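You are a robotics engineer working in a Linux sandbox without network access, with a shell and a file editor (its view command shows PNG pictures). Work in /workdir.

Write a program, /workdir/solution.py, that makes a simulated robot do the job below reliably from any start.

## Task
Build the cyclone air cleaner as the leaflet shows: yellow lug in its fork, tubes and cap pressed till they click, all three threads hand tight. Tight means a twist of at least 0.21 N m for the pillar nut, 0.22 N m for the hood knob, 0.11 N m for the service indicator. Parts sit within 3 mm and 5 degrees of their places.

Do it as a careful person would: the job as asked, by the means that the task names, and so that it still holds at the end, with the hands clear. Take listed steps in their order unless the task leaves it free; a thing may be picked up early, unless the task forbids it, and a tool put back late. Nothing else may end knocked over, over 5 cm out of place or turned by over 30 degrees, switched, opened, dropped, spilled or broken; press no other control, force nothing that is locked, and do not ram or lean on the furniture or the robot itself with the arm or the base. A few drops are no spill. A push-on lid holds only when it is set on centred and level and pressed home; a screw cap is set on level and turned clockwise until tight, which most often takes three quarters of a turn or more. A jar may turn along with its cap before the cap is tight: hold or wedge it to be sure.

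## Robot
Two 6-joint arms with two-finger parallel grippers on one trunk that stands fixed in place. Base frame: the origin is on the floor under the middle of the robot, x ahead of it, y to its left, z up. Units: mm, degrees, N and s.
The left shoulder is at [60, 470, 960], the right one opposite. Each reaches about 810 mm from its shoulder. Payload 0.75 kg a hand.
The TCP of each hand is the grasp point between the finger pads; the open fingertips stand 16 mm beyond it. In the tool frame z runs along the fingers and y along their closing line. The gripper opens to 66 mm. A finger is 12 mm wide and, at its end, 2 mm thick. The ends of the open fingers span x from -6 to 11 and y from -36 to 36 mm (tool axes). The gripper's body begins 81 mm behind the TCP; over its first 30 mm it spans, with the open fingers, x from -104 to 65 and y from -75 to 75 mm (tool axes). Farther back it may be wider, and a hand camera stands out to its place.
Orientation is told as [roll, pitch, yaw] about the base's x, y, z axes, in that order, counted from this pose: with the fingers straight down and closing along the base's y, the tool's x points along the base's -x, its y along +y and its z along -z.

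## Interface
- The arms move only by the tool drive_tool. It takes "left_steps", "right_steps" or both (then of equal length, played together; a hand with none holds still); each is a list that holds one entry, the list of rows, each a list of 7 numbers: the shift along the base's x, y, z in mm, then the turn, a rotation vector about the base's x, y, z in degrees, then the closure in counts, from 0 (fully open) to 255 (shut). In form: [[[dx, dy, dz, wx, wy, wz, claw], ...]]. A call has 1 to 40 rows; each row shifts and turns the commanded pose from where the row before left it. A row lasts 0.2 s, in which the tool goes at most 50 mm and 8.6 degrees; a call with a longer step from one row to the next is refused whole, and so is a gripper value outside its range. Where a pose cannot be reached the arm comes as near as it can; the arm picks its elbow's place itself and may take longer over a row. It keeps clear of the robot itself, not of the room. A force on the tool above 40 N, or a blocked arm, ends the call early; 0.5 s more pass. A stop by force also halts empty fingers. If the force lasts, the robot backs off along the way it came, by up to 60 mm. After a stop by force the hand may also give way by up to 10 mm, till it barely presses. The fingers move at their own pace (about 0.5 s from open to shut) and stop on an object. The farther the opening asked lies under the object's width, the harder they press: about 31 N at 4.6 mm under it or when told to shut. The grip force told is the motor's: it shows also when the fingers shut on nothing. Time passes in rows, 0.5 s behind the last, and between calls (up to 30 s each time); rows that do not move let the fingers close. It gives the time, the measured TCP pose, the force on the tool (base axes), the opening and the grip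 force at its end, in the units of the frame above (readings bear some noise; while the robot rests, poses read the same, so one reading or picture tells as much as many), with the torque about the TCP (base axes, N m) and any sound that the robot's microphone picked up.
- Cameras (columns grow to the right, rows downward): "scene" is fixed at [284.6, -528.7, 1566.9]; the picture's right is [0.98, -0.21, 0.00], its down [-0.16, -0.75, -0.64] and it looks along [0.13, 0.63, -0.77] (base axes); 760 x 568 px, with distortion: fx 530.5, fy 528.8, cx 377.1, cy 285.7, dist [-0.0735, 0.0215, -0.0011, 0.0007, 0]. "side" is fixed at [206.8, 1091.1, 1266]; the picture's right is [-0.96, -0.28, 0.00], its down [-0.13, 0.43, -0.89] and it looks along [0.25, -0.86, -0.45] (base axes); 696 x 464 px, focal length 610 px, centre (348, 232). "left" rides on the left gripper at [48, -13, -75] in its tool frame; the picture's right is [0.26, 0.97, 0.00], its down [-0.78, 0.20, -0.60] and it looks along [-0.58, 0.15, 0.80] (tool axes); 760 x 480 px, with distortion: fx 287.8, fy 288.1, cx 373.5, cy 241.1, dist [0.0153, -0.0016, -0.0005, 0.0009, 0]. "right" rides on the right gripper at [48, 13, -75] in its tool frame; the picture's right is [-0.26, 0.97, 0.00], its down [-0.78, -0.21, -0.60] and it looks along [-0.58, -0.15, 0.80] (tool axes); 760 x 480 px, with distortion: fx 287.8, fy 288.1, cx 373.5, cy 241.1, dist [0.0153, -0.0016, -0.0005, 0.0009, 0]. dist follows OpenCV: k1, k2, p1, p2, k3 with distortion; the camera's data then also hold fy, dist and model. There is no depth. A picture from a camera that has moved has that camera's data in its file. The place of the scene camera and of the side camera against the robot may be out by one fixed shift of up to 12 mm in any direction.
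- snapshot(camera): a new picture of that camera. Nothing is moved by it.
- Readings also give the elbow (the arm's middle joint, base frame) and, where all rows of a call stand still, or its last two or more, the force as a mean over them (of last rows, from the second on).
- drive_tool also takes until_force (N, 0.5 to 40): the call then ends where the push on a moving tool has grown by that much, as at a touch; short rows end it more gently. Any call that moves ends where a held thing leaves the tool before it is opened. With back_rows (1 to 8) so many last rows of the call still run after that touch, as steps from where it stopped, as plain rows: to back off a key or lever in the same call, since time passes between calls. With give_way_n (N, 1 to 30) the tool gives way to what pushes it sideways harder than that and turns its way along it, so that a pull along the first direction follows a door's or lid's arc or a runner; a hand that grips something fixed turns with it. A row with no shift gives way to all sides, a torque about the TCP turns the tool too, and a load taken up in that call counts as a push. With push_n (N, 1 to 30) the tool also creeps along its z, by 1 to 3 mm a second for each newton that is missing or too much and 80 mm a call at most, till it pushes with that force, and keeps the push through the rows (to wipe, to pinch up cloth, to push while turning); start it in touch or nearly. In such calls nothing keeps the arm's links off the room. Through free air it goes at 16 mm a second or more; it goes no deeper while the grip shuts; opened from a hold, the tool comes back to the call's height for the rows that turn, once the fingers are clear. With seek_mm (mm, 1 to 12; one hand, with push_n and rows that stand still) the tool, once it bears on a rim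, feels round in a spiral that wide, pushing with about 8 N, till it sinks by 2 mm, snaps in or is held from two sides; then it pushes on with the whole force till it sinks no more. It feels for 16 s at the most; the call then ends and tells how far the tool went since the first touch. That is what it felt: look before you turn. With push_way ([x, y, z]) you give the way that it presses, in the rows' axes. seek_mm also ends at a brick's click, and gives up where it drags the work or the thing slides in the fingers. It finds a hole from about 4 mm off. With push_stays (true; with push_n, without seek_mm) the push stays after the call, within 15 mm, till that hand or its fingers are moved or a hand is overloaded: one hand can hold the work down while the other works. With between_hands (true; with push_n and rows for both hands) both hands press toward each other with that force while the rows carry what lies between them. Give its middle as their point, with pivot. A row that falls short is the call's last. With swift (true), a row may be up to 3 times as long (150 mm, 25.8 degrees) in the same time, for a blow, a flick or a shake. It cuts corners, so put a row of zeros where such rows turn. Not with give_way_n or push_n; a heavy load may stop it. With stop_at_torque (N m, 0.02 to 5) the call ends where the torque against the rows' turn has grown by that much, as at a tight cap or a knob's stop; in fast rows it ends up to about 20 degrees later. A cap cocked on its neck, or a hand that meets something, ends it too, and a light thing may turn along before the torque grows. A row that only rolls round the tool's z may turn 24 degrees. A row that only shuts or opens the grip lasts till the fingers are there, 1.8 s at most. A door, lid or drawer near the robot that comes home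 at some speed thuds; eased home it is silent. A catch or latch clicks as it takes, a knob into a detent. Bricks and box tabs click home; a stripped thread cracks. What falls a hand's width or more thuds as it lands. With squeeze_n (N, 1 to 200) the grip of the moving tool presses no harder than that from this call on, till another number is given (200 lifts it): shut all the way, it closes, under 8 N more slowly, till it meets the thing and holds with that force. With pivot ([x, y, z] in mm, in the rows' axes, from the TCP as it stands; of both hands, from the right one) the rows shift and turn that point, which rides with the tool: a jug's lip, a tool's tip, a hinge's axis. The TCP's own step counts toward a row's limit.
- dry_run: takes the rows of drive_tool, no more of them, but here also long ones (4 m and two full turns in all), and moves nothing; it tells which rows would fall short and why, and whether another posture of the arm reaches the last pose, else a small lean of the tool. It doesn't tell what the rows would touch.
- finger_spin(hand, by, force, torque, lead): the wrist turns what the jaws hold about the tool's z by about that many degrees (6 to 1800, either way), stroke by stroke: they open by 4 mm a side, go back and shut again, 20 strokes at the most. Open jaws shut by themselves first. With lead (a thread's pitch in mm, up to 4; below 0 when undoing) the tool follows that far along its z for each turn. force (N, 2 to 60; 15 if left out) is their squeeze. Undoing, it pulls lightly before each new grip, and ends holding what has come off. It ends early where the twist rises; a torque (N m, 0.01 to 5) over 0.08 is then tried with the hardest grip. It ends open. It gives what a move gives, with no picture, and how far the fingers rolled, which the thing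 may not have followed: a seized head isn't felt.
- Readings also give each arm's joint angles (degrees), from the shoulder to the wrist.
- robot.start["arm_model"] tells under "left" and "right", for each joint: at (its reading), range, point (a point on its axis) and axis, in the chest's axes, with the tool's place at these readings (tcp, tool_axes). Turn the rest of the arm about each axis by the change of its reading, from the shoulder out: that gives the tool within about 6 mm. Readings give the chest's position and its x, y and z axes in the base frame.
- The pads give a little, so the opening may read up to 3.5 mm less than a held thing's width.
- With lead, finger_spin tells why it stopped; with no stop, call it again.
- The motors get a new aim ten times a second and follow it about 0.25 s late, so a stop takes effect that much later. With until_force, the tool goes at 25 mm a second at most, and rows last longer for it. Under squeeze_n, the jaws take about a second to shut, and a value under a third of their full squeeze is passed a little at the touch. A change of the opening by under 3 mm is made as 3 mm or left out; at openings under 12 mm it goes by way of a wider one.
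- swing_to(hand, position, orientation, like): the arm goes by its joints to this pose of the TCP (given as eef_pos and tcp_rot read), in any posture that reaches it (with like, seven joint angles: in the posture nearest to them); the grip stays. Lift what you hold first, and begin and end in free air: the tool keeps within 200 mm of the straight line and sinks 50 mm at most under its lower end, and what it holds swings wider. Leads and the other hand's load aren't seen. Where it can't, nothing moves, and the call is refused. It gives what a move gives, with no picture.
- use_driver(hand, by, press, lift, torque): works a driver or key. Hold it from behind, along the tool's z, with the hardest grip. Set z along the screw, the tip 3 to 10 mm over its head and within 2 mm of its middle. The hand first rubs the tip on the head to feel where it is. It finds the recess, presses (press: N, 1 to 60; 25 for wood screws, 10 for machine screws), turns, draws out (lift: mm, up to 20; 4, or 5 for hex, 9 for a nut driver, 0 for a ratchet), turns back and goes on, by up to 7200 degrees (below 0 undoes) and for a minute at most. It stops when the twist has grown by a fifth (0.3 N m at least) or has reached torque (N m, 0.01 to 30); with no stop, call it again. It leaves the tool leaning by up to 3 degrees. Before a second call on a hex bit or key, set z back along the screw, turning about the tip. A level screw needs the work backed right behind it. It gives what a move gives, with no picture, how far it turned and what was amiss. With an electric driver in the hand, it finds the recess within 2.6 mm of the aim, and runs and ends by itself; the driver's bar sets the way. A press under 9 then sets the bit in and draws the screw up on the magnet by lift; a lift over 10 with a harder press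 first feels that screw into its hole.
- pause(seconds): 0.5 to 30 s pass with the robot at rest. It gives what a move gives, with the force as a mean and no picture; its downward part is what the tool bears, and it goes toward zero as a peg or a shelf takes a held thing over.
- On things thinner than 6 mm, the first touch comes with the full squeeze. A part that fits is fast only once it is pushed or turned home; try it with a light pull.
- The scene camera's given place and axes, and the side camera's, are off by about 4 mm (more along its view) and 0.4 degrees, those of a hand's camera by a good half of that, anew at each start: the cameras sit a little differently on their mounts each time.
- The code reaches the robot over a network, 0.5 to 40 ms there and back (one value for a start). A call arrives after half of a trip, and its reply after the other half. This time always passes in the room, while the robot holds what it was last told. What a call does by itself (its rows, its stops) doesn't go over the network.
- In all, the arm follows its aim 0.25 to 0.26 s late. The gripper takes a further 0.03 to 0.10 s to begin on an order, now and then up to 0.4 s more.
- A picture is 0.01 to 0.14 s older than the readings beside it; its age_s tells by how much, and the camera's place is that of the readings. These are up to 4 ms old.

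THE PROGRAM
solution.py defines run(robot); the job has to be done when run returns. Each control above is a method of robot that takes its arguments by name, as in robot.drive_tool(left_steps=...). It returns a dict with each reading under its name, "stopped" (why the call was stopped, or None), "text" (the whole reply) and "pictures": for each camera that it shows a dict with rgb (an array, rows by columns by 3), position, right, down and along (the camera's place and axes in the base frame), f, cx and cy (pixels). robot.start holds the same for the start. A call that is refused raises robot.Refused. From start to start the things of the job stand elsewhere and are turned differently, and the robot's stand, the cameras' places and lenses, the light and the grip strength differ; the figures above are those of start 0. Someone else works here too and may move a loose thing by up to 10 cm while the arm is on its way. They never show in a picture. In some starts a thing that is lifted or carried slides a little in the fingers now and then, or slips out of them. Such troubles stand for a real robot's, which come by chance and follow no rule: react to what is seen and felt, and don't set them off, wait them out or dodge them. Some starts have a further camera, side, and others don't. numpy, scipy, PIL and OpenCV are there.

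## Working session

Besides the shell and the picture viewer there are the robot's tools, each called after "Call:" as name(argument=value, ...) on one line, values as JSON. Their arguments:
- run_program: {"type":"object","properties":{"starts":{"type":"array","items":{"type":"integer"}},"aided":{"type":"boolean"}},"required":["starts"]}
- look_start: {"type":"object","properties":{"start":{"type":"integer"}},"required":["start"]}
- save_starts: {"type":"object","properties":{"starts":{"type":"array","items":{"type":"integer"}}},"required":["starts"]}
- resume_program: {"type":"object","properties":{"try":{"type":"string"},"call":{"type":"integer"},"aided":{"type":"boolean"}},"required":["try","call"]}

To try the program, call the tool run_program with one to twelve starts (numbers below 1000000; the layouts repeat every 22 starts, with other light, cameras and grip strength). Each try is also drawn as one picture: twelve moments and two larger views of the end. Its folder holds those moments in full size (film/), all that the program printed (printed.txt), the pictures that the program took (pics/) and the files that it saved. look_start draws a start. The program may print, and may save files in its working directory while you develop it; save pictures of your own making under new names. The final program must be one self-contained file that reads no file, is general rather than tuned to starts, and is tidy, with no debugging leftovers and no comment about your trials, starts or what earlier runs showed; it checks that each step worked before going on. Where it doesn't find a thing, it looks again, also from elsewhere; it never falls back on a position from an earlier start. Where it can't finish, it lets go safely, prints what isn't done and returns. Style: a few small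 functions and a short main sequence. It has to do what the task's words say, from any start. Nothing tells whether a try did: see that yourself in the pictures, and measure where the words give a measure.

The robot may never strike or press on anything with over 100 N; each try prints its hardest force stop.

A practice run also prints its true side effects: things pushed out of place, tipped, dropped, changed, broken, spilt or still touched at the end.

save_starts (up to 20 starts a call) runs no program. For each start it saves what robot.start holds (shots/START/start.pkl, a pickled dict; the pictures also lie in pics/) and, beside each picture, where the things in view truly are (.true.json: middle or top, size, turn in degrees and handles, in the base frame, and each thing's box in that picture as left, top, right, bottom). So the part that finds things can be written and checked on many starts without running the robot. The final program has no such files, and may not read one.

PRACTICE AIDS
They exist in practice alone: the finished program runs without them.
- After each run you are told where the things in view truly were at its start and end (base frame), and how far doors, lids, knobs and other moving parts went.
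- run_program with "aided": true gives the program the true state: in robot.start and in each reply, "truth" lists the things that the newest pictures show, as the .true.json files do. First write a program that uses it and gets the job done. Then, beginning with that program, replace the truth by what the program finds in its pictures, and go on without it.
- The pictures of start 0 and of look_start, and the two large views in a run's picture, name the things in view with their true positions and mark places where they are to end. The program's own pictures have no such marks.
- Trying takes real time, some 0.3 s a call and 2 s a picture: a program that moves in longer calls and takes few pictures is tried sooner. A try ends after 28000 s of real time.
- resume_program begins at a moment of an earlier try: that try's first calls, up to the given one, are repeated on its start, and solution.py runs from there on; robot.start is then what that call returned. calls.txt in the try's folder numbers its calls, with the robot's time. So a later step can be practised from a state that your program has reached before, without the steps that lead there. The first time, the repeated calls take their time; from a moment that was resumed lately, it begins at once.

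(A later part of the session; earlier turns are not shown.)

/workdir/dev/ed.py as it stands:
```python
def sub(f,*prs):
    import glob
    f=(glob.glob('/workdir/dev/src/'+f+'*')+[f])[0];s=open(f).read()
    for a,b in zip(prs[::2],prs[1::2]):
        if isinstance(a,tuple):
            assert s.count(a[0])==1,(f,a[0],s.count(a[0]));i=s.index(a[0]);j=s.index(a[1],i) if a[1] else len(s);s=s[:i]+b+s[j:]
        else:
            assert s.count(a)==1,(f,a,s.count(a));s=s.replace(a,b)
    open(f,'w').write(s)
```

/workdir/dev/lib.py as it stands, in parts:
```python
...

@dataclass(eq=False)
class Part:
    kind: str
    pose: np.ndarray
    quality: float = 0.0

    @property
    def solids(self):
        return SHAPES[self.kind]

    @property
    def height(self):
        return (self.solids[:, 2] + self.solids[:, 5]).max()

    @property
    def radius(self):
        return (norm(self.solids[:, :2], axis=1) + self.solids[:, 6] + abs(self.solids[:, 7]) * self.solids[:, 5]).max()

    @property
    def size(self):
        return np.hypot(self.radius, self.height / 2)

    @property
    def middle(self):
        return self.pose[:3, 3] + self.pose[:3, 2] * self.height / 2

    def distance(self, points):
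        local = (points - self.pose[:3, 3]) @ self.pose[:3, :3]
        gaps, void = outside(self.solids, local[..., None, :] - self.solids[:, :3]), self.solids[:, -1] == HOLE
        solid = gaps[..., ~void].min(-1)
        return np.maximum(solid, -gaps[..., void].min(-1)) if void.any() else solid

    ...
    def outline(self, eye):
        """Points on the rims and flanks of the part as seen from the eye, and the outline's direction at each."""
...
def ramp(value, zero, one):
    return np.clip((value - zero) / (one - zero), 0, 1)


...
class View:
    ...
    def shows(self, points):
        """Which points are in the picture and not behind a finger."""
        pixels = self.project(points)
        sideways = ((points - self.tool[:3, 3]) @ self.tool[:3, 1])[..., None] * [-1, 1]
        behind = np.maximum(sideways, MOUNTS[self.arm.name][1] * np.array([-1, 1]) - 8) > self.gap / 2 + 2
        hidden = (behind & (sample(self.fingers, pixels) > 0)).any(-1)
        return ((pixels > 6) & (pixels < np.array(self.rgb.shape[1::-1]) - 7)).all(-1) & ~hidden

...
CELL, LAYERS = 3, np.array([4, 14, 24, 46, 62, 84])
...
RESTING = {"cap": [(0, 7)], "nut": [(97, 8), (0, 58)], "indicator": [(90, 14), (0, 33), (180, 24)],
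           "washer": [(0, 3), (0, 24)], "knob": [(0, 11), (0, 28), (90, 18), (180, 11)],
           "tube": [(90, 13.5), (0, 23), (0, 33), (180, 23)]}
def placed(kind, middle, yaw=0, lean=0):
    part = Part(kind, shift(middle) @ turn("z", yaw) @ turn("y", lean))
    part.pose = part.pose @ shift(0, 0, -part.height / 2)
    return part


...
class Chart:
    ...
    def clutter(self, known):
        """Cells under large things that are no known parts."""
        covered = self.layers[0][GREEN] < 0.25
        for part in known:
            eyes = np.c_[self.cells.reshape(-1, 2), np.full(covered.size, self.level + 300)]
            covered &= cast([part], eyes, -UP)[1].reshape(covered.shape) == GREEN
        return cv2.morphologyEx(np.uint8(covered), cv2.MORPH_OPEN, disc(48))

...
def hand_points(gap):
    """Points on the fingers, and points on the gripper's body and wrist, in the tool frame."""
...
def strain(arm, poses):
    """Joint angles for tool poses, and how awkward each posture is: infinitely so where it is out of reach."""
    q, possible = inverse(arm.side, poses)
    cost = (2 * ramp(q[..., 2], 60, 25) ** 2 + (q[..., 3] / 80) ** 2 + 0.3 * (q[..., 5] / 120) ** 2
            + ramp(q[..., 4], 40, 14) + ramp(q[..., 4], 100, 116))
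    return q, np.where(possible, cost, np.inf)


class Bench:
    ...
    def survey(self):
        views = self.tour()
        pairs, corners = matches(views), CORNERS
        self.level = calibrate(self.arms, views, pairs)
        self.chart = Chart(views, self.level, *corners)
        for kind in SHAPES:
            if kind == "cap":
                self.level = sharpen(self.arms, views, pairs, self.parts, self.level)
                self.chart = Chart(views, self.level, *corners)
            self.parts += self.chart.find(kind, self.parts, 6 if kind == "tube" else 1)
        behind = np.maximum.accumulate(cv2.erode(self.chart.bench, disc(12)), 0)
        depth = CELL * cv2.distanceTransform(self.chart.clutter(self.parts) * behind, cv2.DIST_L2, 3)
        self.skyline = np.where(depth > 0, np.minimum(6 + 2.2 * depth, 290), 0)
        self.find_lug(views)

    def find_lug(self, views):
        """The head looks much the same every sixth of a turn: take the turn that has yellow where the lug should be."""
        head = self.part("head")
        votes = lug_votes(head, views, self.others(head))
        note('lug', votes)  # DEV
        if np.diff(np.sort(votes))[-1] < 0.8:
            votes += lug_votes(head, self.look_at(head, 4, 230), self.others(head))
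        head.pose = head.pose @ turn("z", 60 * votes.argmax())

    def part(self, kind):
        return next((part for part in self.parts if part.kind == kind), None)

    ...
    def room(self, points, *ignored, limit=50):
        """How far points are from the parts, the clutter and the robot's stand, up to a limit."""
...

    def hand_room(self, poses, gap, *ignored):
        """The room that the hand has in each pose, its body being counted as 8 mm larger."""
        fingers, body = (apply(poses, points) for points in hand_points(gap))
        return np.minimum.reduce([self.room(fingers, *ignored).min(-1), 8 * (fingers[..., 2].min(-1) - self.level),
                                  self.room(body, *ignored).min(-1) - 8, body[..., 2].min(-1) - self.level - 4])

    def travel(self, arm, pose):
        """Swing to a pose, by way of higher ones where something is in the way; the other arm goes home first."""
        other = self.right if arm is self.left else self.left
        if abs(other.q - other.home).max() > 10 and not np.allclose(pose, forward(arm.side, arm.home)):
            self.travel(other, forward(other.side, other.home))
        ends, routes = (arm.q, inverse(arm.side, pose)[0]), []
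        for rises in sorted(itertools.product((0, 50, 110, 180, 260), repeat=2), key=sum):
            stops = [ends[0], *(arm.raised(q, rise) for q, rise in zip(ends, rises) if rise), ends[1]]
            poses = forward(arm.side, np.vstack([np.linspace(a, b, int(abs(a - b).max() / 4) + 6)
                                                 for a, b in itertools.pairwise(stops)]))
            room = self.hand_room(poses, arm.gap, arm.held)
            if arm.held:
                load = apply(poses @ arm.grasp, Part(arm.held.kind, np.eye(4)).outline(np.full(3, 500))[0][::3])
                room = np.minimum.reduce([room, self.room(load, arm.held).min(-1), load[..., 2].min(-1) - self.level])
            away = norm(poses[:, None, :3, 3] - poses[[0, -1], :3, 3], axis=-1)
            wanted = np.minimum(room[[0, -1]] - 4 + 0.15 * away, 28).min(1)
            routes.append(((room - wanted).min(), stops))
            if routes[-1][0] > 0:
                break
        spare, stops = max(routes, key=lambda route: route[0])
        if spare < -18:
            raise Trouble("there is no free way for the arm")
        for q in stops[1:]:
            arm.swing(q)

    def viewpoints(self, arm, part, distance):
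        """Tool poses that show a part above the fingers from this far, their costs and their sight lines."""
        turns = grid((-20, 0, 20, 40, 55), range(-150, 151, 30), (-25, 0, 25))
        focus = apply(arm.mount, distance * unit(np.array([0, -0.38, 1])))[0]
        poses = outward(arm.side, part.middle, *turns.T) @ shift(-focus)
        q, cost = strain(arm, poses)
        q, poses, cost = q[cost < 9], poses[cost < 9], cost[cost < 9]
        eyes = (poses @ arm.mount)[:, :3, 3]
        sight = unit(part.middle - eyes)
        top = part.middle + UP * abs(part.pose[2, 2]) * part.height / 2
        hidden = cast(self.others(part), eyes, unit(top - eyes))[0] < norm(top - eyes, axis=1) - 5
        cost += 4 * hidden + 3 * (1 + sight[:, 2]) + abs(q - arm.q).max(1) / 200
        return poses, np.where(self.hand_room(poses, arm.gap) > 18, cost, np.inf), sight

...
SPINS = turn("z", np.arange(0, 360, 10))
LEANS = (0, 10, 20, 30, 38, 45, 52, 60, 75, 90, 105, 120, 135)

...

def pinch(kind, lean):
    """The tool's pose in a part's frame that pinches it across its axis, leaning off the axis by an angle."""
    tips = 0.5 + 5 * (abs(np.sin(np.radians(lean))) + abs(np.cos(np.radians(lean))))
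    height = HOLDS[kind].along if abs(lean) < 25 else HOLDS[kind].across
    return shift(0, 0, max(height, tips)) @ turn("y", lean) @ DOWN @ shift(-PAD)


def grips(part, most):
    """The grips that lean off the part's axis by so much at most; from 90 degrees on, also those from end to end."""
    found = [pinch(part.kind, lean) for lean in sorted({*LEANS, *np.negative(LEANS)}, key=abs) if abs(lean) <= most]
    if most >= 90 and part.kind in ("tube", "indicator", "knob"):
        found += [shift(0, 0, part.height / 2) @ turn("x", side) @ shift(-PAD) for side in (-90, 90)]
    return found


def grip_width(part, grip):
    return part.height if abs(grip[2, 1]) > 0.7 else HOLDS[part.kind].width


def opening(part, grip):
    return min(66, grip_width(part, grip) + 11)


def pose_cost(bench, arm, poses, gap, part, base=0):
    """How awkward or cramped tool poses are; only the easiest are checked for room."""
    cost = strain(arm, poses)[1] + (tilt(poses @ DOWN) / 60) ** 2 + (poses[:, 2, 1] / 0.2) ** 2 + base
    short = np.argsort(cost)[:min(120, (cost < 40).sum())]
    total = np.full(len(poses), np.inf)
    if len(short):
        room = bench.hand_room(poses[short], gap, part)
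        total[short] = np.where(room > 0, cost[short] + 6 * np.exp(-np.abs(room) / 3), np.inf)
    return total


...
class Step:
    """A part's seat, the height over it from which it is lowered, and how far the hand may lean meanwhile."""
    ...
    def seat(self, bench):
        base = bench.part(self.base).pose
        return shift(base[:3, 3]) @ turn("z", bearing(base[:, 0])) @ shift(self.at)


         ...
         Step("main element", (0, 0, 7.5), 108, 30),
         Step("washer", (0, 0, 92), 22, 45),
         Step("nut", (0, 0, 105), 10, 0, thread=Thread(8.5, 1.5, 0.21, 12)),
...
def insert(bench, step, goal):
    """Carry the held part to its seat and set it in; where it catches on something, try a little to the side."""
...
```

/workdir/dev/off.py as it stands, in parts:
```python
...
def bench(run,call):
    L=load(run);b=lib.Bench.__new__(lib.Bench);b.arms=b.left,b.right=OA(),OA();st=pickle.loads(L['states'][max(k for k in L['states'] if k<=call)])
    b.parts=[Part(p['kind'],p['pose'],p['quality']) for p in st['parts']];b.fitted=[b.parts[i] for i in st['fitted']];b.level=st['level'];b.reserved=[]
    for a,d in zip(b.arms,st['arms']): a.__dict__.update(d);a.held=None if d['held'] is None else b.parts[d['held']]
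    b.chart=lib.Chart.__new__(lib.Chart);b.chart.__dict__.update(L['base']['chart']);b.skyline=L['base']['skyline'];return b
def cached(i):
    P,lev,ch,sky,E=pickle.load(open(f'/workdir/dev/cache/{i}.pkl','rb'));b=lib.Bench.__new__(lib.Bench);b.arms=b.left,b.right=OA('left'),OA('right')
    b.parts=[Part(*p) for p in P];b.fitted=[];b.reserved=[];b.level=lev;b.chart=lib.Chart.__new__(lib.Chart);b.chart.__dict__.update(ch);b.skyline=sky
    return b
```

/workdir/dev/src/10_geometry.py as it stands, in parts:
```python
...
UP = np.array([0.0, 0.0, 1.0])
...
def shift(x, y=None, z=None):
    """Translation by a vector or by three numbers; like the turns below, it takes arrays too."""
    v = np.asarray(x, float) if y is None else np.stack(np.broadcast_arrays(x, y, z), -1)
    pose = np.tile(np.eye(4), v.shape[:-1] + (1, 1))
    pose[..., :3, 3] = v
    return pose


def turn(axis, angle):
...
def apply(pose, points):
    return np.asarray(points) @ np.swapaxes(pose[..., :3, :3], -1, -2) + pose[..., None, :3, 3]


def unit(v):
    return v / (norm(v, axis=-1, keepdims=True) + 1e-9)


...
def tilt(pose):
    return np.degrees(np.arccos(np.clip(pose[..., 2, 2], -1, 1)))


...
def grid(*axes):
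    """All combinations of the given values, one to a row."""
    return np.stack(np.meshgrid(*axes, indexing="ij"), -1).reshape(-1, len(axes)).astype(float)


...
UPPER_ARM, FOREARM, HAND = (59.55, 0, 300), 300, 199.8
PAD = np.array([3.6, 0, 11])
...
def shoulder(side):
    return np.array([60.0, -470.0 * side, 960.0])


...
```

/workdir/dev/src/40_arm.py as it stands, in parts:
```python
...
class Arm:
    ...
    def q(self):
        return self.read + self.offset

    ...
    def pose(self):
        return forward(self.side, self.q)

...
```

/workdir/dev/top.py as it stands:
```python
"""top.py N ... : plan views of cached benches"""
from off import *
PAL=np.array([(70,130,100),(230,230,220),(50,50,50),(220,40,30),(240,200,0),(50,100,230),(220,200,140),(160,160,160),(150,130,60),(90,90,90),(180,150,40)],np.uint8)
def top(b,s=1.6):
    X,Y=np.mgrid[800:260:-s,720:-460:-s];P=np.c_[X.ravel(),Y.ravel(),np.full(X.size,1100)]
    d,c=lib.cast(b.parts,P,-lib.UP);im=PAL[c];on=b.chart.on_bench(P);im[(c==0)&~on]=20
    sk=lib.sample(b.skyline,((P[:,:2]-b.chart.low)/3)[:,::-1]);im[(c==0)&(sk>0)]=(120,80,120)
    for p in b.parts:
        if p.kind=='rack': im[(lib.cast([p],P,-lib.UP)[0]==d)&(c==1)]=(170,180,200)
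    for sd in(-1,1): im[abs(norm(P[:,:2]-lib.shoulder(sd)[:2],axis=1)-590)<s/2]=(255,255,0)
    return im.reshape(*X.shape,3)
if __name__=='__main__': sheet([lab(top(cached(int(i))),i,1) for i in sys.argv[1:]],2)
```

```bash
cd /workdir/dev; export OMP_NUM_THREADS=1 OPENBLAS_NUM_THREADS=1; cat > t_why.py <<'E'
from off import *
def why(b,p,a,most=None):
    for g in lib.grips(p,most or tilt(p.pose)+62):
        P=p.pose@lib.SPINS@g;q,s=lib.strain(a,P);s=s+(P[:,2,1]/0.2)**2+(tilt(P@lib.DOWN)/60)**2;k=np.flatnonzero(s<20)
        if not len(k): continue
        f,bo=(apply(P[k],x) for x in lib.hand_points(lib.opening(p,g)));R=np.array([b.room(f,p).min(-1),8*(f[...,2].min(-1)-b.level),b.room(bo,p).min(-1)-8,bo[...,2].min(-1)-b.level-4]);j=R.min(0).argmax()
        print(a.name,'lean %d'%round(tilt(g@lib.DOWN)),'ends'*int(abs(g[2,1])>.7),len(k),'strain %.1f'%s[k[j]],'tilt %d'%tilt(P[k[j]]@lib.DOWN),R[:,j],q[k[j]].round())
if __name__=='__main__':
  for x in sys.argv[1:]:
    i,k,*at=x.split(':');b=cached(int(i));p=min([p for p in b.parts if p.kind.startswith(k)],key=lambda p:norm(p.middle[:2]-np.array(at or[0,0],float)));print(x,p.middle,tilt(p.pose))
    for a in b.arms: why(b,p,a)
E
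python t_why.py 1:cap 1:tube:501:-38 12:tube:326:-93 8:tube:327:-123 3:tube:371:13 21:tube:685:99 19:tube:614:-42
```

```text
1:cap [ 642.29 -219.8   744.66] 0.7971632172141114
right lean 20  8 strain 0.7 tilt 19 [27.36 -3.02 27.89 53.4 ] [  25.   59.   54.   -7.   48. -161.]
right lean 20  9 strain 0.2 tilt 19 [28.26 -2.84 21.51 68.66] [24. 60. 52. -1. 49.  4.]
right lean 30  9 strain 1.1 tilt 29 [27.39 -2.52  4.87 30.22] [  26.   54.   68.  -15.   30. -153.]
right lean 30  11 strain 0.6 tilt 29 [28.12 -2.34 29.97 52.82] [24. 54. 67. -4. 30.  7.]
right lean 38  11 strain 1.5 tilt 37 [27.47 -4.75 -4.62 10.38] [  29.   53.   73.  -43.   26. -117.]
right lean 38  12 strain 1.4 tilt 37 [27.83 -3.95 15.99 38.62] [24. 52. 76. -9. 15. 12.]
right lean 45  9 strain 1.2 tilt 44 [24.66 -7.14  3.19 -8.16] [11. 61. 62. 56. 47. 85.]
right lean 45  9 strain 2.1 tilt 44 [27.55 -5.27  0.25 25.33] [ 30.  53.  77. -66.  22.  86.]
right lean 52  9 strain 3.9 tilt 51 [ 27.22  -4.32  -8.81 -23.81] [  28.   52.   86. -119.   16.  -49.]
right lean 52  10 strain 3.6 tilt 51 [30.6  -5.35 -6.14 11.78] [  18.   52.   84.  106.   18. -121.]
right lean 60  8 strain 4.7 tilt 59 [ 26.51  -2.93  -6.51 -42.91] [  29.   54.   89. -141.   26.  -26.]
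right lean 60  9 strain 2.3 tilt 59 [16.34 -5.33 -4.78 -4.56] [   9.   63.   66.   80.   50. -116.]
1:tube:501:-38 [501.13 -38.15 751.54] 92.16890525875104
left lean 90  2 strain 11.1 tilt 39 [ -7.42 -42.91   4.95  26.95] [ 57.  63.  52. -39.  38. -30.]
left lean 90  1 strain 11.6 tilt 39 [ -7.45 -42.91   6.7   28.7 ] [ 56.  62.  54. -40.  37. 150.]
left lean 105  2 strain 6.9 tilt 32 [ -7.91 -27.5   20.08  37.55] [ 51.  61.  52.  -3.  34. -64.]
left lean 105  2 strain 7.1 tilt 32 [ -7.82 -27.5    1.15  28.87] [ 50.  61.  54.  -2.  33. 115.]
left lean 120  3 strain 3.9 tilt 33 [-5.61 -9.72 14.13 32.79] [ 44.  66.  44.  27.  45. -89.]
left lean 120  3 strain 3.8 tilt 33 [ -5.49  -9.72 -18.99  12.59] [44. 65. 45. 28. 45. 90.]
left lean 135  3 strain 7.7 tilt 50 [ -7.68 -35.14 -11.65 -33.08] [40. 64. 57. 64. 37. 49.]
left lean 135  2 strain 8.0 tilt 50 [ -7.99 -35.14  -6.01  -5.99] [  40.   63.   58.   64.   37. -131.]
left lean 90 ends 4 strain 1.0 tilt 39 [-2.12 36.43 15.23 37.23] [ 56.  62.  54. -40.  37.  60.]
left lean 90 ends 5 strain 1.2 tilt 29 [-2.2  38.17  6.25 32.2 ] [  54.   66.   43.  -23.   49. -136.]
right lean 10  7 strain 5.4 tilt 82 [ -5.94  -6.17 -16.73 -40.17] [  32.   61.   92.  139.   61. -163.]
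right lean 10  9 strain 4.9 tilt 82 [ -5.43 -18.22 -15.66 -89.23] [ 32.  62.  92. 139.  62.  17.]
right lean 20  6 strain 4.8 tilt 72 [ -8.62  47.95 -13.2  -22.15] [  33.   56.   94.  134.   49. -157.]
right lean 20  8 strain 4.3 tilt 72 [ -8.71  47.95 -15.19 -66.13] [ 33.  57.  94. 134.  50.  22.]
right lean 30  6 strain 4.1 tilt 62 [-8.53 44.83 -9.3  -3.14] [  34.   52.   93.  124.   36. -147.]
right lean 30  7 strain 3.6 tilt 62 [ -8.98  44.83 -16.38 -44.  ] [ 34.  53.  93. 125.  37.  32.]
right lean 38  7 strain 3.6 tilt 54 [-5.82 14.08 -7.52 -0.86] [  33.   52.   86.   97.   34. -113.]
right lean 38  7 strain 3.2 tilt 54 [ -7.43  43.03 -13.05 -25.18] [ 35.  50.  91. 111.  28.  46.]
right lean 45  6 strain 2.9 tilt 48 [-5.26 13.4  -0.81 12.37] [ 34.  51.  82.  77.  32. -94.]
right lean 45  6 strain 2.6 tilt 47 [ -6.04  42.35 -12.69  -8.16] [36. 49. 88. 89. 23. 68.]
right lean 52  7 strain 2.1 tilt 41 [-4.63 13.56 12.16 25.34] [ 35.  52.  77.  58.  34. -75.]
right lean 52  7 strain 1.9 tilt 40 [ -5.86  42.51 -12.76   9.1 ] [37. 49. 84. 60. 22. 97.]
right lean 60  8 strain 1.4 tilt 33 [-3.86 14.74 25.61 39.61] [ 36.  53.  70.  40.  40. -56.]
right lean 60  7 strain 1.7 tilt 33 [-3.99 14.74  2.19 15.37] [ 36.  53.  72.  41.  39. 122.]
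right lean 75  6 strain 1.5 tilt 19 [-3.9  19.79 32.78 50.37] [ 38.  59.  53.  20.  59. 142.]
right lean 75  7 strain 1.2 tilt 19 [-3.9  19.79 42.   63.82] [ 38.  61.  49.  20.  61. -37.]
right lean 90  2 strain 1.9 tilt 10 [-5.98 29.15 42.   82.14] [ 47.  64.  42.  -9.  69. 162.]
right lean 90  5 strain 1.7 tilt 10 [-5.89 29.15 29.83 83.89] [ 47.  66.  36.  -9.  72. -18.]
right lean 90 ends 4 strain 1.0 tilt 19 [-1.17 41.57 35.67 71.6 ] [ 50.  65.  40. -20.  67.  79.]
right lean 90 ends 3 strain 1.0 tilt 19 [-1.61 41.57 24.92 55.93] [  51.   65.   42.  -20.   67. -100.]
12:tube:326:-93 [326.03 -93.23 752.08] 89.37423421385172
left lean 30  3 strain 2.9 tilt 59 [ -3.11  21.32 -15.26  -9.68] [  48.   67.   56.   70.   64. -126.]
left lean 30  4 strain 4.9 tilt 61 [ -1.56  -5.2  -16.73 -59.35] [47. 65. 63. 76. 59. 38.]
left lean 38  4 strain 2.4 tilt 52 [ -2.36  19.92 -12.17   5.51] [  49.   63.   59.   62.   58. -120.]
left lean 38  5 strain 2.2 tilt 52 [ -2.75  19.92 -16.2  -30.03] [49. 64. 58. 62. 59. 59.]
left lean 45  5 strain 2.0 tilt 45 [-2.19 19.58  0.99 18.67] [  51.   61.   60.   54.   55. -114.]
left lean 45  5 strain 1.9 tilt 45 [ -2.32  19.58 -13.57 -13.15] [51. 61. 59. 54. 55. 65.]
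left lean 52  5 strain 1.7 tilt 38 [-2.36 20.07  9.5  31.5 ] [  53.   59.   60.   45.   52. -106.]
left lean 52  6 strain 1.2 tilt 37 [-3.5  48.73 -6.45 16.84] [52. 66. 45. 41. 66. 86.]
left lean 60  5 strain 1.1 tilt 29 [-2.48 50.32 37.1  59.1 ] [ 55.  66.  41.  31.  68. -85.]
left lean 60  6 strain 1.1 tilt 29 [-2.61 50.32  7.34 36.44] [54. 66. 42. 31. 67. 94.]
left lean 75  3 strain 3.4 tilt 24 [-0.05  0.59 10.76 42.3 ] [ 62.  53.  68.  11.  37. 102.]
left lean 75  3 strain 1.1 tilt 17 [-1.39 27.35  5.31 68.96] [ 61.  59.  52.  12.  55. -76.]
left lean 90  4 strain 1.7 tilt 9 [-0.8  35.46  9.99 86.12] [ 65.  64.  41.  -5.  66. 117.]
left lean 90  5 strain 1.6 tilt 9 [ -0.8   35.46 -19.33  85.62] [ 66.  65.  39.  -5.  68. -62.]
left lean 105  2 strain 4.0 tilt 25 [ -0.8   -0.03 -22.45  51.23] [ 72.  65.  43. -26.  66. 134.]
left lean 105  4 strain 3.9 tilt 25 [ -0.8   -0.03 -36.69  39.51] [ 72.  66.  40. -26.  67. -46.]
left lean 90 ends 8 strain 1.2 tilt 9 [ -0.46  55.18 -24.7   80.25] [  67.   65.   39.   -5.   67. -152.]
left lean 90 ends 7 strain 0.2 tilt 19 [-0.28 50.25 -3.88 73.75] [ 68.  58.  55. -13.  50.  35.]
right lean 60  2 strain 4.3 tilt 34 [ 0.85 -4.88  3.55 30.67] [  60.   65.   46.  -12.  102. -164.]
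right lean 60  4 strain 0.5 tilt 29 [-2.61 50.32  7.34 36.44] [54. 64. 47.  2. 99.  3.]
right lean 75  11 strain 3.1 tilt 24 [-0.05  0.59 10.76 42.3 ] [ 62.  53.  67. -16.  79.  20.]
right lean 75  7 strain 3.6 tilt 24 [ -0.05   0.59 -12.56  53.05] [  62.   51.   70.  -16.   78. -160.]
right lean 90  11 strain 0.8 tilt 9 [-0.8  35.46  9.99 86.12] [ 59.  41.  88. -12.  53.  17.]
right lean 90  9 strain 3.7 tilt 20 [-6.13  7.98  6.58 68.64] [ 46.  41.  91.  26.  52. 159.]
right lean 105  11 strain 0.6 tilt 15 [-2.2  55.51  7.52 81.11] [ 55.  33. 104.  -3.  27.   7.]
right lean 105  10 strain 4.1 tilt 25 [-4.55 -0.34 -1.6  39.31] [ 46.  35. 106.  42.  32. 143.]
right lean 120  9 strain 5.5 tilt 36 [-3.35 -5.5   6.34 28.32] [ 46.  32. 117.  90.  19. -83.]
right lean 120  9 strain 5.7 tilt 36 [ -3.6   -5.5  -23.67   6.18] [ 46.  32. 118.  94.  19.  92.]
right lean 135  9 strain 10.1 tilt 52 [ -3.14 -30.13 -37.9  -39.53] [ 44.  37. 126. 136.  39.  54.]
right lean 135  9 strain 7.8 tilt 48 [-2.38 -7.15 -8.59  2.54] [  47.   34.  126.  147.   31. -139.]
right lean 90 ends 16 strain 0.5 tilt 20 [-0.66 50.2  26.58 73.56] [  46.   40.   93.   26.   52. -111.]
right lean 90 ends 15 strain 0.3 tilt 9 [-0.64 55.18  5.8  88.22] [ 59.  39.  92. -13.  51. 107.]
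8:tube:327:-123 [ 327.77 -123.85  755.15] 90.2423002870405
left lean 105  4 strain 3.5 tilt 24 [-3.93 -7.35 -6.06 51.6 ] [ 69.  64.  44. -13.  50. -24.]
left lean 105  2 strain 3.8 tilt 24 [-3.93 -7.35  3.13 40.54] [ 69.  62.  48. -13.  48. 156.]
left lean 120  6 strain 1.3 tilt 31 [-4.01 13.8  16.23 43.92] [ 64.  58.  58.  15.  35. -47.]
left lean 120  5 strain 1.6 tilt 31 [-4.13 13.8   7.04 21.34] [ 63.  57.  60.  16.  34. 132.]
left lean 135  4 strain 1.6 tilt 44 [-5.97 40.21 -9.66 -2.44] [58. 58. 66. 57. 32. 97.]
left lean 135  3 strain 2.7 tilt 45 [-5.44 11.84  7.91 17.03] [ 60.  55.  71.  59.  22. -91.]
right lean 0  19 strain 4.7 tilt 90 [  -7.07 -105.67   -8.73 -108.29] [ 28.  62. 122. 125.  93.  -3.]
right lean 10  10 strain 7.9 tilt 80 [  -3.64 -124.79  -15.29  -59.65] [ 30.  53. 129. 131.  83. 158.]
right lean 10  17 strain 4.3 tilt 80 [ -5.4    1.44  -9.29 -84.59] [ 28.  54. 127. 126.  81.  -1.]
right lean 20  8 strain 5.0 tilt 70 [ -6.19  16.48  -8.58 -31.31] [  29.   46.  128.  120.   67. -164.]
right lean 20  10 strain 3.9 tilt 70 [ -8.61  45.54 -14.36 -62.18] [ 30.  47. 130. 126.  68.   3.]
right lean 30  6 strain 4.4 tilt 60 [ -7.63  13.18 -13.46 -12.56] [  31.   40.  127.  115.   54. -155.]
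right lean 30  8 strain 3.4 tilt 60 [ -6.46  42.2   -5.59 -39.75] [ 32.  40. 131. 125.  54.   9.]
right lean 38  6 strain 3.6 tilt 52 [-5.7  40.66 -4.57 15.78] [  35.   34.  130.  121.   42. -162.]
right lean 38  8 strain 3.1 tilt 52 [ -5.66  40.66  -4.52 -20.74] [ 35.  35. 130. 121.  43.  16.]
right lean 45  6 strain 3.3 tilt 45 [-5.7  40.21  2.62 29.17] [  38.   31.  128.  113.   33. -152.]
right lean 45  7 strain 2.9 tilt 45 [-5.65 40.21  1.91 -3.63] [ 37.  32. 129. 114.  34.  26.]
right lean 52  6 strain 2.9 tilt 38 [-4.63 40.6   7.56 42.24] [  40.   29.  125.  100.   25. -136.]
right lean 52  7 strain 4.5 tilt 39 [-4.22 12.23  6.03  0.82] [ 43.  28. 130. 130.  22.  10.]
right lean 60  8 strain 2.1 tilt 30 [-4.64 42.07 12.33 56.55] [  43.   28.  121.   72.   20. -106.]
right lean 60  8 strain 2.0 tilt 30 [-4.62 42.07 10.08 33.28] [ 42.  28. 123.  74.  20.  70.]
right lean 75  10 strain 2.2 tilt 18 [-3.72 19.19  6.11 54.83] [ 52.  27. 118.  -1.  17. 149.]
right lean 75  11 strain 1.7 tilt 18 [-3.72 19.19 10.45 66.8 ] [ 52.  27. 117.  -2.  18. -30.]
right lean 90  10 strain 1.4 tilt 9 [-3.84 28.   10.79 85.44] [ 56.  31. 106. -14.  38. 164.]
right lean 90  11 strain 3.3 tilt 19 [-3.23  0.81 -0.18 68.88] [ 61.  32. 108. -32.  36.   4.]
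right lean 105  8 strain 1.3 tilt 17 [-4.95 18.81 30.83 67.16] [ 51.  44.  83.   1.  71. 147.]
right lean 105  10 strain 0.9 tilt 17 [-3.86 19.43 17.88 55.91] [ 59.  40.  91. -17.  60. -12.]
right lean 120  6 strain 0.8 tilt 29 [-5.37 42.2  19.15 57.39] [ 57.  50.  73. -12.  84. 159.]
right lean 120  9 strain 1.1 tilt 31 [-4.13 13.8   7.04 21.34] [ 61.  50.  75. -19.  81. -12.]
right lean 135  6 strain 1.0 tilt 44 [-5.97 40.21 -9.66 -2.44] [ 60.  64.  52. -17. 105. -21.]
right lean 135  3 strain 1.4 tilt 44 [-5.61 40.21  8.09 30.09] [ 59.  63.  55. -17. 104. 159.]
right lean 90 ends 15 strain 0.4 tilt 30 [-1.29 41.7   7.38 33.46] [41. 48. 79. 23. 75. 38.]
right lean 90 ends 16 strain 1.0 tilt 40 [-1.3  40.   12.57 38.66] [  39.   53.   73.   28.   85. -144.]
3:tube:371:13 [371.42  13.23 750.95] 89.00410247925231
left lean 20  2 strain 15.6 tilt 73 [ -18.91 -133.25  -43.08  -57.3 ] [  66.   51.  112. -149.   60.  130.]
left lean 20  1 strain 19.6 tilt 76 [ -20.23 -196.38  -47.69  -91.06] [  67.   54.  111. -146.   64.  -60.]
left lean 30  6 strain 7.8 tilt 60 [-12.66  -6.16 -17.12 -21.3 ] [  63.   45.  112. -148.   40.  143.]
left lean 30  6 strain 7.4 tilt 60 [-12.83  -6.16 -23.7  -58.53] [  63.   45.  113. -149.   41.  -36.]
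left lean 38  8 strain 5.9 tilt 51 [-11.52  19.03 -13.71   6.21] [  61.   41.  110. -148.   25.  148.]
left lean 38  8 strain 5.5 tilt 51 [-11.87  19.03 -29.14 -29.16] [  61.   41.  111. -149.   26.  -30.]
left lean 45  9 strain 7.3 tilt 47 [-3.16 -8.48  9.84  5.34] [  50.   40.  108.  130.   20. -119.]
left lean 45  9 strain 7.2 tilt 47 [ -3.59  -8.48 -20.67 -24.75] [ 50.  41. 109. 133.  21.  58.]
left lean 52  8 strain 5.8 tilt 41 [-2.01 -7.97  9.48 17.54] [ 49.  40. 103.  94.  17. -84.]
left lean 52  8 strain 6.0 tilt 41 [ -2.51  -7.97 -18.42  -8.53] [ 49.  40. 104.  99.  17.  92.]
left lean 60  11 strain 2.1 tilt 30 [-4.32 20.03 17.72 45.69] [ 53.  40.  97.  32.  16. -25.]
left lean 60  10 strain 2.7 tilt 30 [-4.7  20.03 -0.19 23.65] [ 53.  39.  99.  34.  15. 153.]
left lean 75  9 strain 3.8 tilt 24 [-0.67 -0.88 17.3  42.64] [ 48.  45.  84.  31.  42. 158.]
left lean 75  11 strain 3.3 tilt 24 [-0.67 -0.88 15.81 53.09] [ 48.  46.  81.  30.  43. -21.]
left lean 90  6 strain 3.6 tilt 19 [-9.07  7.17 -1.84 68.98] [  63.   56.   59.  -20.   71. -161.]
left lean 90  10 strain 3.2 tilt 20 [-0.82  6.37 19.61 67.63] [ 48.  56.  61.  22.  68. -12.]
left lean 90 ends 9 strain 0.2 tilt 1 [-1.58 58.21 28.7  99.34] [ 56.  56.  58.   0.  68. -86.]
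left lean 90 ends 8 strain 0.2 tilt 1 [-1.58 58.21 29.42 99.22] [55. 55. 58.  0. 68. 94.]
right lean 52  1 strain 7.7 tilt 46 [-12.64 -30.29 -24.04   3.58] [ 73.  64.  54. -49.  72. 156.]
right lean 52  3 strain 7.3 tilt 46 [-12.92 -30.29 -37.84 -20.46] [ 73.  65.  52. -49.  73. -25.]
right lean 60  2 strain 3.9 tilt 34 [-11.55  -5.65 -13.55  31.31] [ 70.  61.  54. -37.  70. 142.]
right lean 60  4 strain 3.6 tilt 34 [-11.91  -5.65 -35.75  10.28] [ 70.  63.  51. -37.  71. -39.]
right lean 75  5 strain 1.0 tilt 17 [-8.47 26.69 -6.11 58.49] [ 64.  59.  52. -18.  67. -56.]
right lean 75  4 strain 1.2 tilt 17 [-8.11 26.69 24.65 69.49] [ 64.  58.  54. -18.  66. 124.]
right lean 90  6 strain 0.4 tilt 1 [-4.35 62.72 28.44 99.7 ] [ 58.  61.  46.   1.  73. -71.]
right lean 90  5 strain 0.5 tilt 1 [-4.35 62.72 29.45 98.9 ] [ 57.  61.  47.   1.  72. 109.]
right lean 105  4 strain 0.3 tilt 15 [-4.4  53.93 25.42 80.3 ] [ 53.  58.  55.  17.  65. -83.]
right lean 105  4 strain 0.3 tilt 15 [-4.4  53.93 24.43 67.57] [52. 57. 56. 17. 64. 96.]
right lean 120  6 strain 1.9 tilt 32 [-1.95 19.52 20.24 42.24] [ 47.  66.  42.  33.  79. -87.]
right lean 120  7 strain 1.9 tilt 32 [-1.95 19.52 -3.19 18.81] [47. 66. 43. 33. 78. 92.]
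right lean 135  6 strain 1.1 tilt 45 [-3.11 46.85 -9.34 -4.7 ] [43. 61. 61. 52. 66. 68.]
right lean 135  5 strain 1.3 tilt 45 [-3.11 46.85  6.53 28.53] [  43.   60.   61.   52.   66. -111.]
right lean 90 ends 10 strain 0.7 tilt 1 [-1.58 58.21 28.7  99.34] [  57.   59.   50.    1.   70. -162.]
right lean 90 ends 7 strain 0.3 tilt 1 [-1.58 58.21 29.42 99.22] [57. 61. 46.  1. 72. 18.]
21:tube:685:99 [685.67  99.93 751.78] 90.50936428598902
left lean 52  1 strain 12.9 tilt 53 [  6.35 -56.38  -9.21 -14.36] [ 35.  66.  53. -60.  18. 124.]
left lean 52  1 strain 12.7 tilt 53 [  5.54 -56.38 -10.98 -36.48] [ 36.  67.  53. -61.  19. -54.]
left lean 60  1 strain 12.3 tilt 48 [ 10.06 -55.3   -8.64  -3.36] [ 33.  66.  51. -24.  16.  88.]
left lean 60  1 strain 12.3 tilt 48 [  8.8  -55.3  -19.06 -21.42] [ 33.  66.  52. -27.  16. -90.]
19:tube:614:-42 [614.4  -42.76 753.41] 90.45426901376719
right lean 30  2 strain 9.5 tilt 64 [ -1.94 -27.41 -14.1  -35.15] [  27.   66.   62.   99.   35. -153.]
right lean 30  3 strain 9.0 tilt 64 [ -3.08 -27.41 -15.63 -70.07] [27. 67. 61. 99. 36. 27.]
right lean 38  3 strain 5.1 tilt 55 [ 12.88  -5.64 -14.39  -9.27] [  28.   65.   57.   73.   33. -120.]
right lean 38  4 strain 4.9 tilt 55 [ 11.32  -5.64 -13.98 -43.76] [28. 65. 57. 74. 33. 59.]
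right lean 45  2 strain 4.6 tilt 48 [18.88 -6.09 -3.36  3.34] [  30.   64.   55.   57.   30. -103.]
right lean 45  4 strain 4.6 tilt 48 [ 18.56  -6.09 -16.59 -27.67] [29. 64. 56. 58. 30. 75.]
right lean 52  2 strain 4.2 tilt 42 [17.46 -5.75  3.76 15.65] [ 32.  63.  52.  38.  31. -84.]
right lean 52  2 strain 4.2 tilt 42 [ 18.18  -5.75 -16.52 -11.41] [31. 63. 53. 39. 30. 94.]
right lean 60  2 strain 3.8 tilt 35 [17.98 -4.39 10.   29.14] [ 34.  65.  46.  18.  36. -65.]
right lean 60  2 strain 4.0 tilt 35 [16.64 -4.39  0.84  7.08] [ 34.  64.  48.  19.  35. 113.]
right lean 75  2 strain 7.4 tilt 33 [ 20.45 -22.84   6.28  23.93] [ 40.  66.  44. -16.  40. 143.]
right lean 75  2 strain 11.4 tilt 42 [ 13.01 -42.61  -8.01  16.67] [ 43.  64.  52. -36.  31. -19.]
```

```bash
cd /workdir/dev; export OMP_NUM_THREADS=1 OPENBLAS_NUM_THREADS=1; cp -r src src_old1; cat > /tmp/e.py <<'E'
import sys; sys.path.insert(0,'/workdir/dev')
from ed import sub
sub('70', ('@dataclass\nclass Hold', 'def pinch'), '''@dataclass
class Hold:
    """How a kind of part is gripped: the pads' height for a grip along and across its axis, its width there, and
    how far the hand may lean off the axis."""
    along: float
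    across: float
    width: float
    lean: float
    weight: float = 0
    squeeze: float = 200


HOLDS = {"cap": Hold(7.5, 8, 48.6, 45), "indicator": Hold(30, 28, 26, 135), "safety element": Hold(46, 38, 52, 135, 0.04),
         "main element": Hold(74, 77, 34, 52, 0.15), "washer": Hold(0, 0, 30, 38, squeeze=10),
         "nut": Hold(18, 12, 30, 135, 0.1), "head": Hold(72, 72, 26, 52, 0.15), "tube": Hold(34, 32, 27, 135),
         "hood": Hold(27, 28, 36, 52, 0.08), "knob": Hold(11, 11, 36, 135)}


@dataclass(order=True)
class Move:
    """A way to carry a part: the arm, the tool's pose in the part's frame, the part's pose at the end, and the angle
    by which the closing fingers have to turn the part."""
    cost: float = np.inf
    part: Part = field(default=None, compare=False)
    arm: Arm = field(default=None, compare=False)
    grip: np.ndarray = field(default=None, compare=False)
    goal: np.ndarray = field(default=None, compare=False)
    skew: float = 0


''', ('def grips(', 'def grip_width'), '''def grips(part, most):
    """The grips that lean off the part's axis by so much at most; beyond 90 degrees, also those from end to end."""
    found = [pinch(part.kind, lean) for lean in sorted({*LEANS, *np.negative(LEANS)}, key=abs) if abs(lean) <= most]
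    if most > 90 and part.height < 50:
        found += [shift(0, 0, part.height / 2) @ turn("x", side) @ shift(-PAD) for side in (-90, 90)]
    return found


''', ('def pose_cost', None), '''def skewed(part, grip, skew):
    """The part's pose after it has been turned on the bench about the spot that the pads grip."""
    spot = apply(part.pose @ grip, PAD)[0]
    return shift(spot) @ turn("z", skew) @ shift(-spot) @ part.pose


def pose_cost(bench, arm, poses, gap=None, *ignored):
    """How awkward tool poses are; with a gap given, also how cramped."""
    cost = (tilt(-poses) / 60) ** 2 + (poses[..., 2, 1] / 0.2) ** 2
    lowest = (poses[..., 2, :] @ grid((-104, 65), (-75, 75), [-81], [1]).T).min(-1)
    cost[(cost > 8) | (lowest < bench.level + 2)] = np.inf
    cost[cost < 9] += strain(arm, poses[cost < 9])[1]
    if gap is not None and np.isfinite(cost).any():
        room = bench.hand_room(arm, poses[np.isfinite(cost)], gap, *ignored)
        cost[np.isfinite(cost)] += np.where(room > -3.5, 5 * np.exp(-room.clip(-4) / 3), np.inf)
    return cost


def hands(bench, part):
    return list(itertools.product(bench.arms, grips(part, HOLDS[part.kind].lean)))


def taking_costs(bench, part, *ignored):
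    """What it costs to take a part, for each arm and grip, each skew and each turn about the part's axis."""
    skews = SKEWS if abs(part.pose[2, 2]) < 0.5 and part.height < 50 else SKEWS[:1]
    return np.array([[pose_cost(bench, arm, skewed(part, grip, skew) @ SPINS @ grip, opening(part, grip, skew), part, *ignored)
                      + abs(skew) / 3 + 3 * abs(grip[2, 1]) for skew in skews] for arm, grip in hands(bench, part)])


def fitting_costs(bench, part, step):
    """What it costs to set a part in, for each arm and grip and each turn; on a thread, the wrist needs room to turn."""
    costs = np.full((len(hands(bench, part)), len(SPINS)), np.inf)
    for k, grip in enumerate(grips(part, step.lean)):
        poses = step.seat(bench) @ SPINS @ grip
        q, arriving = strain(bench.left, shift(step.above * UP) @ poses)
        wound = 0 if step.lean else 9 * ramp(q[:, 5], 80, 30)
        costs[k] = pose_cost(bench, bench.left, poses, opening(part, grip), part) + arriving / 2 + wound
    return costs


def fitting_move(bench, part, step):
    """The best way for the left arm to carry a part straight to its seat; only the head has to arrive in one turn."""
    costs = taking_costs(bench, part)[:, 0, :, None] + fitting_costs(bench, part, step)[:, None]
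    if part.kind == "head":
        costs[:, ~np.eye(len(SPINS), dtype=bool)] = np.inf
    hand, i, j = np.unravel_index(costs.argmin(), costs.shape)
    arm, grip = hands(bench, part)[hand]
    return Move(costs.min(), part, arm, SPINS[i] @ grip, step.seat(bench) @ SPINS[j] @ inv(SPINS[i]))


def free_spots(bench, part, radius):
    """Well-spread spots on the bench or the rack where a part can be set down, and what speaks against each."""
    rack, spots = bench.part("rack"), grid(range(220, 760, 12), range(-420, 760, 12), [bench.level])
    inset = np.array([cv2.pointPolygonTest(bench.area, spot[:2], True) for spot in spots])
    deck = apply(rack.pose, grid([0], [54] if radius > 40 else (6, 32, 58, 84, 110), [18]))
    spots = np.vstack([spots[inset > 30 + radius / 3], deck])
    column, on_rack = spots[:, None] + np.outer((2, 15, 40), UP), spots[:, 2] > bench.level + 9
    room = np.where(on_rack, *(bench.room(column, part, ground, limit=150).min(1) for ground in (rack, None))) - radius
    room = np.min([room, *(ghost.distance(spots * [1, 1, 0] + (bench.level + 2) * UP) - radius for ghost in bench.reserved)], 0)
    tower = norm((spots - bench.part("canister").middle)[:, :2], axis=1) - radius
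    cost, chosen = 0.5 * on_rack + 2 * ramp(room, 45, 8) + 1.5 * ramp(tower, 180, 100), []
    for k in np.argsort(cost + abs(spots[:, 1]) / 150):
        if room[k] > 8 and (norm(spots[chosen] - spots[k], axis=1) > 24 + abs(spots[k, 1]) / 6).all():
            chosen.append(k)
    return spots[chosen], cost[chosen]


def resting_places(bench, part):
    """Poses in which a part can wait, standing or lying, and the toll for a stop in each."""
    places, tolls = [], []
    if part.kind != "indicator":
        spots, cost = free_spots(bench, part, part.radius)
        places, tolls = [shift(spots)], [cost + 2 * (part.kind == "tube")]
    if part.kind in ("tube", "nut", "indicator", "knob"):
        lean, height = next(way for way in RESTING[part.kind] if way[0] % 180)
        spots, cost = free_spots(bench, part, part.size)
        places.append((shift(spots)[:, None] @ SPINS[::2] @ placed(part.kind, (0, 0, height), 0, lean).pose).reshape(-1, 4, 4))
        tolls.append(np.repeat(cost, len(SPINS[::2])))
    return np.concatenate(places), np.concatenate(tolls) + 3


def hop_costs(first, costs, tolls):
    """The least cost between one end of a part's journey and each resting place, with up to two stops between them."""
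    least = (costs + first).min(1)
    for _ in range(2):
        least = np.minimum(least, (costs + (costs + (least + tolls)[:, None]).min(0)).min(1))
    return least


def parking_move(bench, part, step):
    """The first move of the cheapest journey to a part's seat on which it is set down and taken anew at least once.

    Resting places are only checked for room once they turn out to lie on that journey.
    """
    options, (places, tolls) = hands(bench, part), resting_places(bench, part)
    taking, last = taking_costs(bench, part), fitting_costs(bench, part, step).min(1)
    turns = np.stack([pose_cost(bench, arm, places[:, None] @ (SPINS @ grip)) for arm, grip in options], 1)
    first, endwise, unchecked = taking.min((1, 2)), [1.5 * abs(grip[2, 1]) for _, grip in options], np.ones(len(places), bool)
    while len(places):
        costs = turns.min(2) + endwise
        onward = tolls + hop_costs(last, costs, tolls)
        through = hop_costs(first, costs, tolls) + onward
        batch = [k for k in np.argsort(through) if unchecked[k] and through[k] < through.min() + 0.5][:12]
        if not batch:
            costs += first + onward[:, None]
            place, hand = np.unravel_index(costs.argmin(), costs.shape)
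            (arm, grip), (skew, i) = options[hand], divmod(taking[hand].argmin(), len(SPINS))
            goal = places[place] @ SPINS[turns[place, hand].argmin()] @ inv(SPINS[i])
            return Move(costs.min(), part, arm, SPINS[i] @ grip, goal, SKEWS[skew])
        for hand, (arm, grip) in enumerate(options):
            turns[batch, hand] = pose_cost(bench, arm, places[batch, None] @ (SPINS @ grip), opening(part, grip), part)
        unchecked[batch] = False
    return Move()
''', 'def opening(part, grip):\n    return min(66, grip_width(part, grip) + 11)', 'def opening(part, grip, skew=0):\n    return min(66, grip_width(part, grip) + 11 + 0.6 * abs(skew))',
'LEANS = (0,', 'SKEWS = (0, -12, 12, -24, 24, -36, 36)\nLEANS = (0,')
sub('60', ('    def hand_room', '    def travel'), '''    def hand_room(self, arm, poses, gap, *ignored):
        """The room that the fingers, the hand and the forearm have in each pose; fingertips may touch the bench."""
        fingers, body = (apply(poses, points) for points in hand_points(gap))
        wrist = apply(poses, [(0, 0, -HAND)])
        forearm = wrist + unit(shoulder(arm.side) + 100 * UP - wrist) * np.arange(40, 200, 30)[:, None]
        return np.minimum.reduce([self.room(fingers, *ignored).min(-1), 8 * (fingers[..., 2].min(-1) - self.level + 1),
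                                  self.room(body, *ignored).min(-1) - 8, body[..., 2].min(-1) - self.level - 4,
                                  self.room(forearm, *ignored, limit=90).min(-1) - 40])

''', 'self.hand_room(poses, arm.gap, arm.held)', 'self.hand_room(arm, poses, arm.gap, arm.held)', 'self.hand_room(poses, arm.gap)', 'self.hand_room(arm, poses, arm.gap)',
('        behind = np.maximum', '        self.find_lug(views)'), '''        self.map_out()
''', '    def find_lug', '''    def map_out(self):
        """Note the stretch of bench that the parts stand on, and how high the other things behind them may be."""
        rims = np.vstack([part.outline(part.middle + 500)[0] for part in self.parts if part.quality > 0.38])
        self.area = cv2.convexHull(rims[:, :2].astype(np.float32))
        behind = self.chart.cells[..., 0] > rims[:, 0].min() + 110
        depth = CELL * cv2.distanceTransform(self.chart.clutter(self.parts) * behind, cv2.DIST_L2, 3)
        self.skyline = np.where(depth > 0, np.minimum(6 + 2.2 * depth, 290), 0) * np.maximum.accumulate(self.chart.bench, 0)

    def find_lug''')
sub('80', 'Step("washer", (0, 0, 92), 22, 45)', 'Step("washer", (0, 0, 92), 22, 38)')
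E
python /tmp/e.py; python top.py 1 2 5 17 21 19
```

```text
(no output)
```

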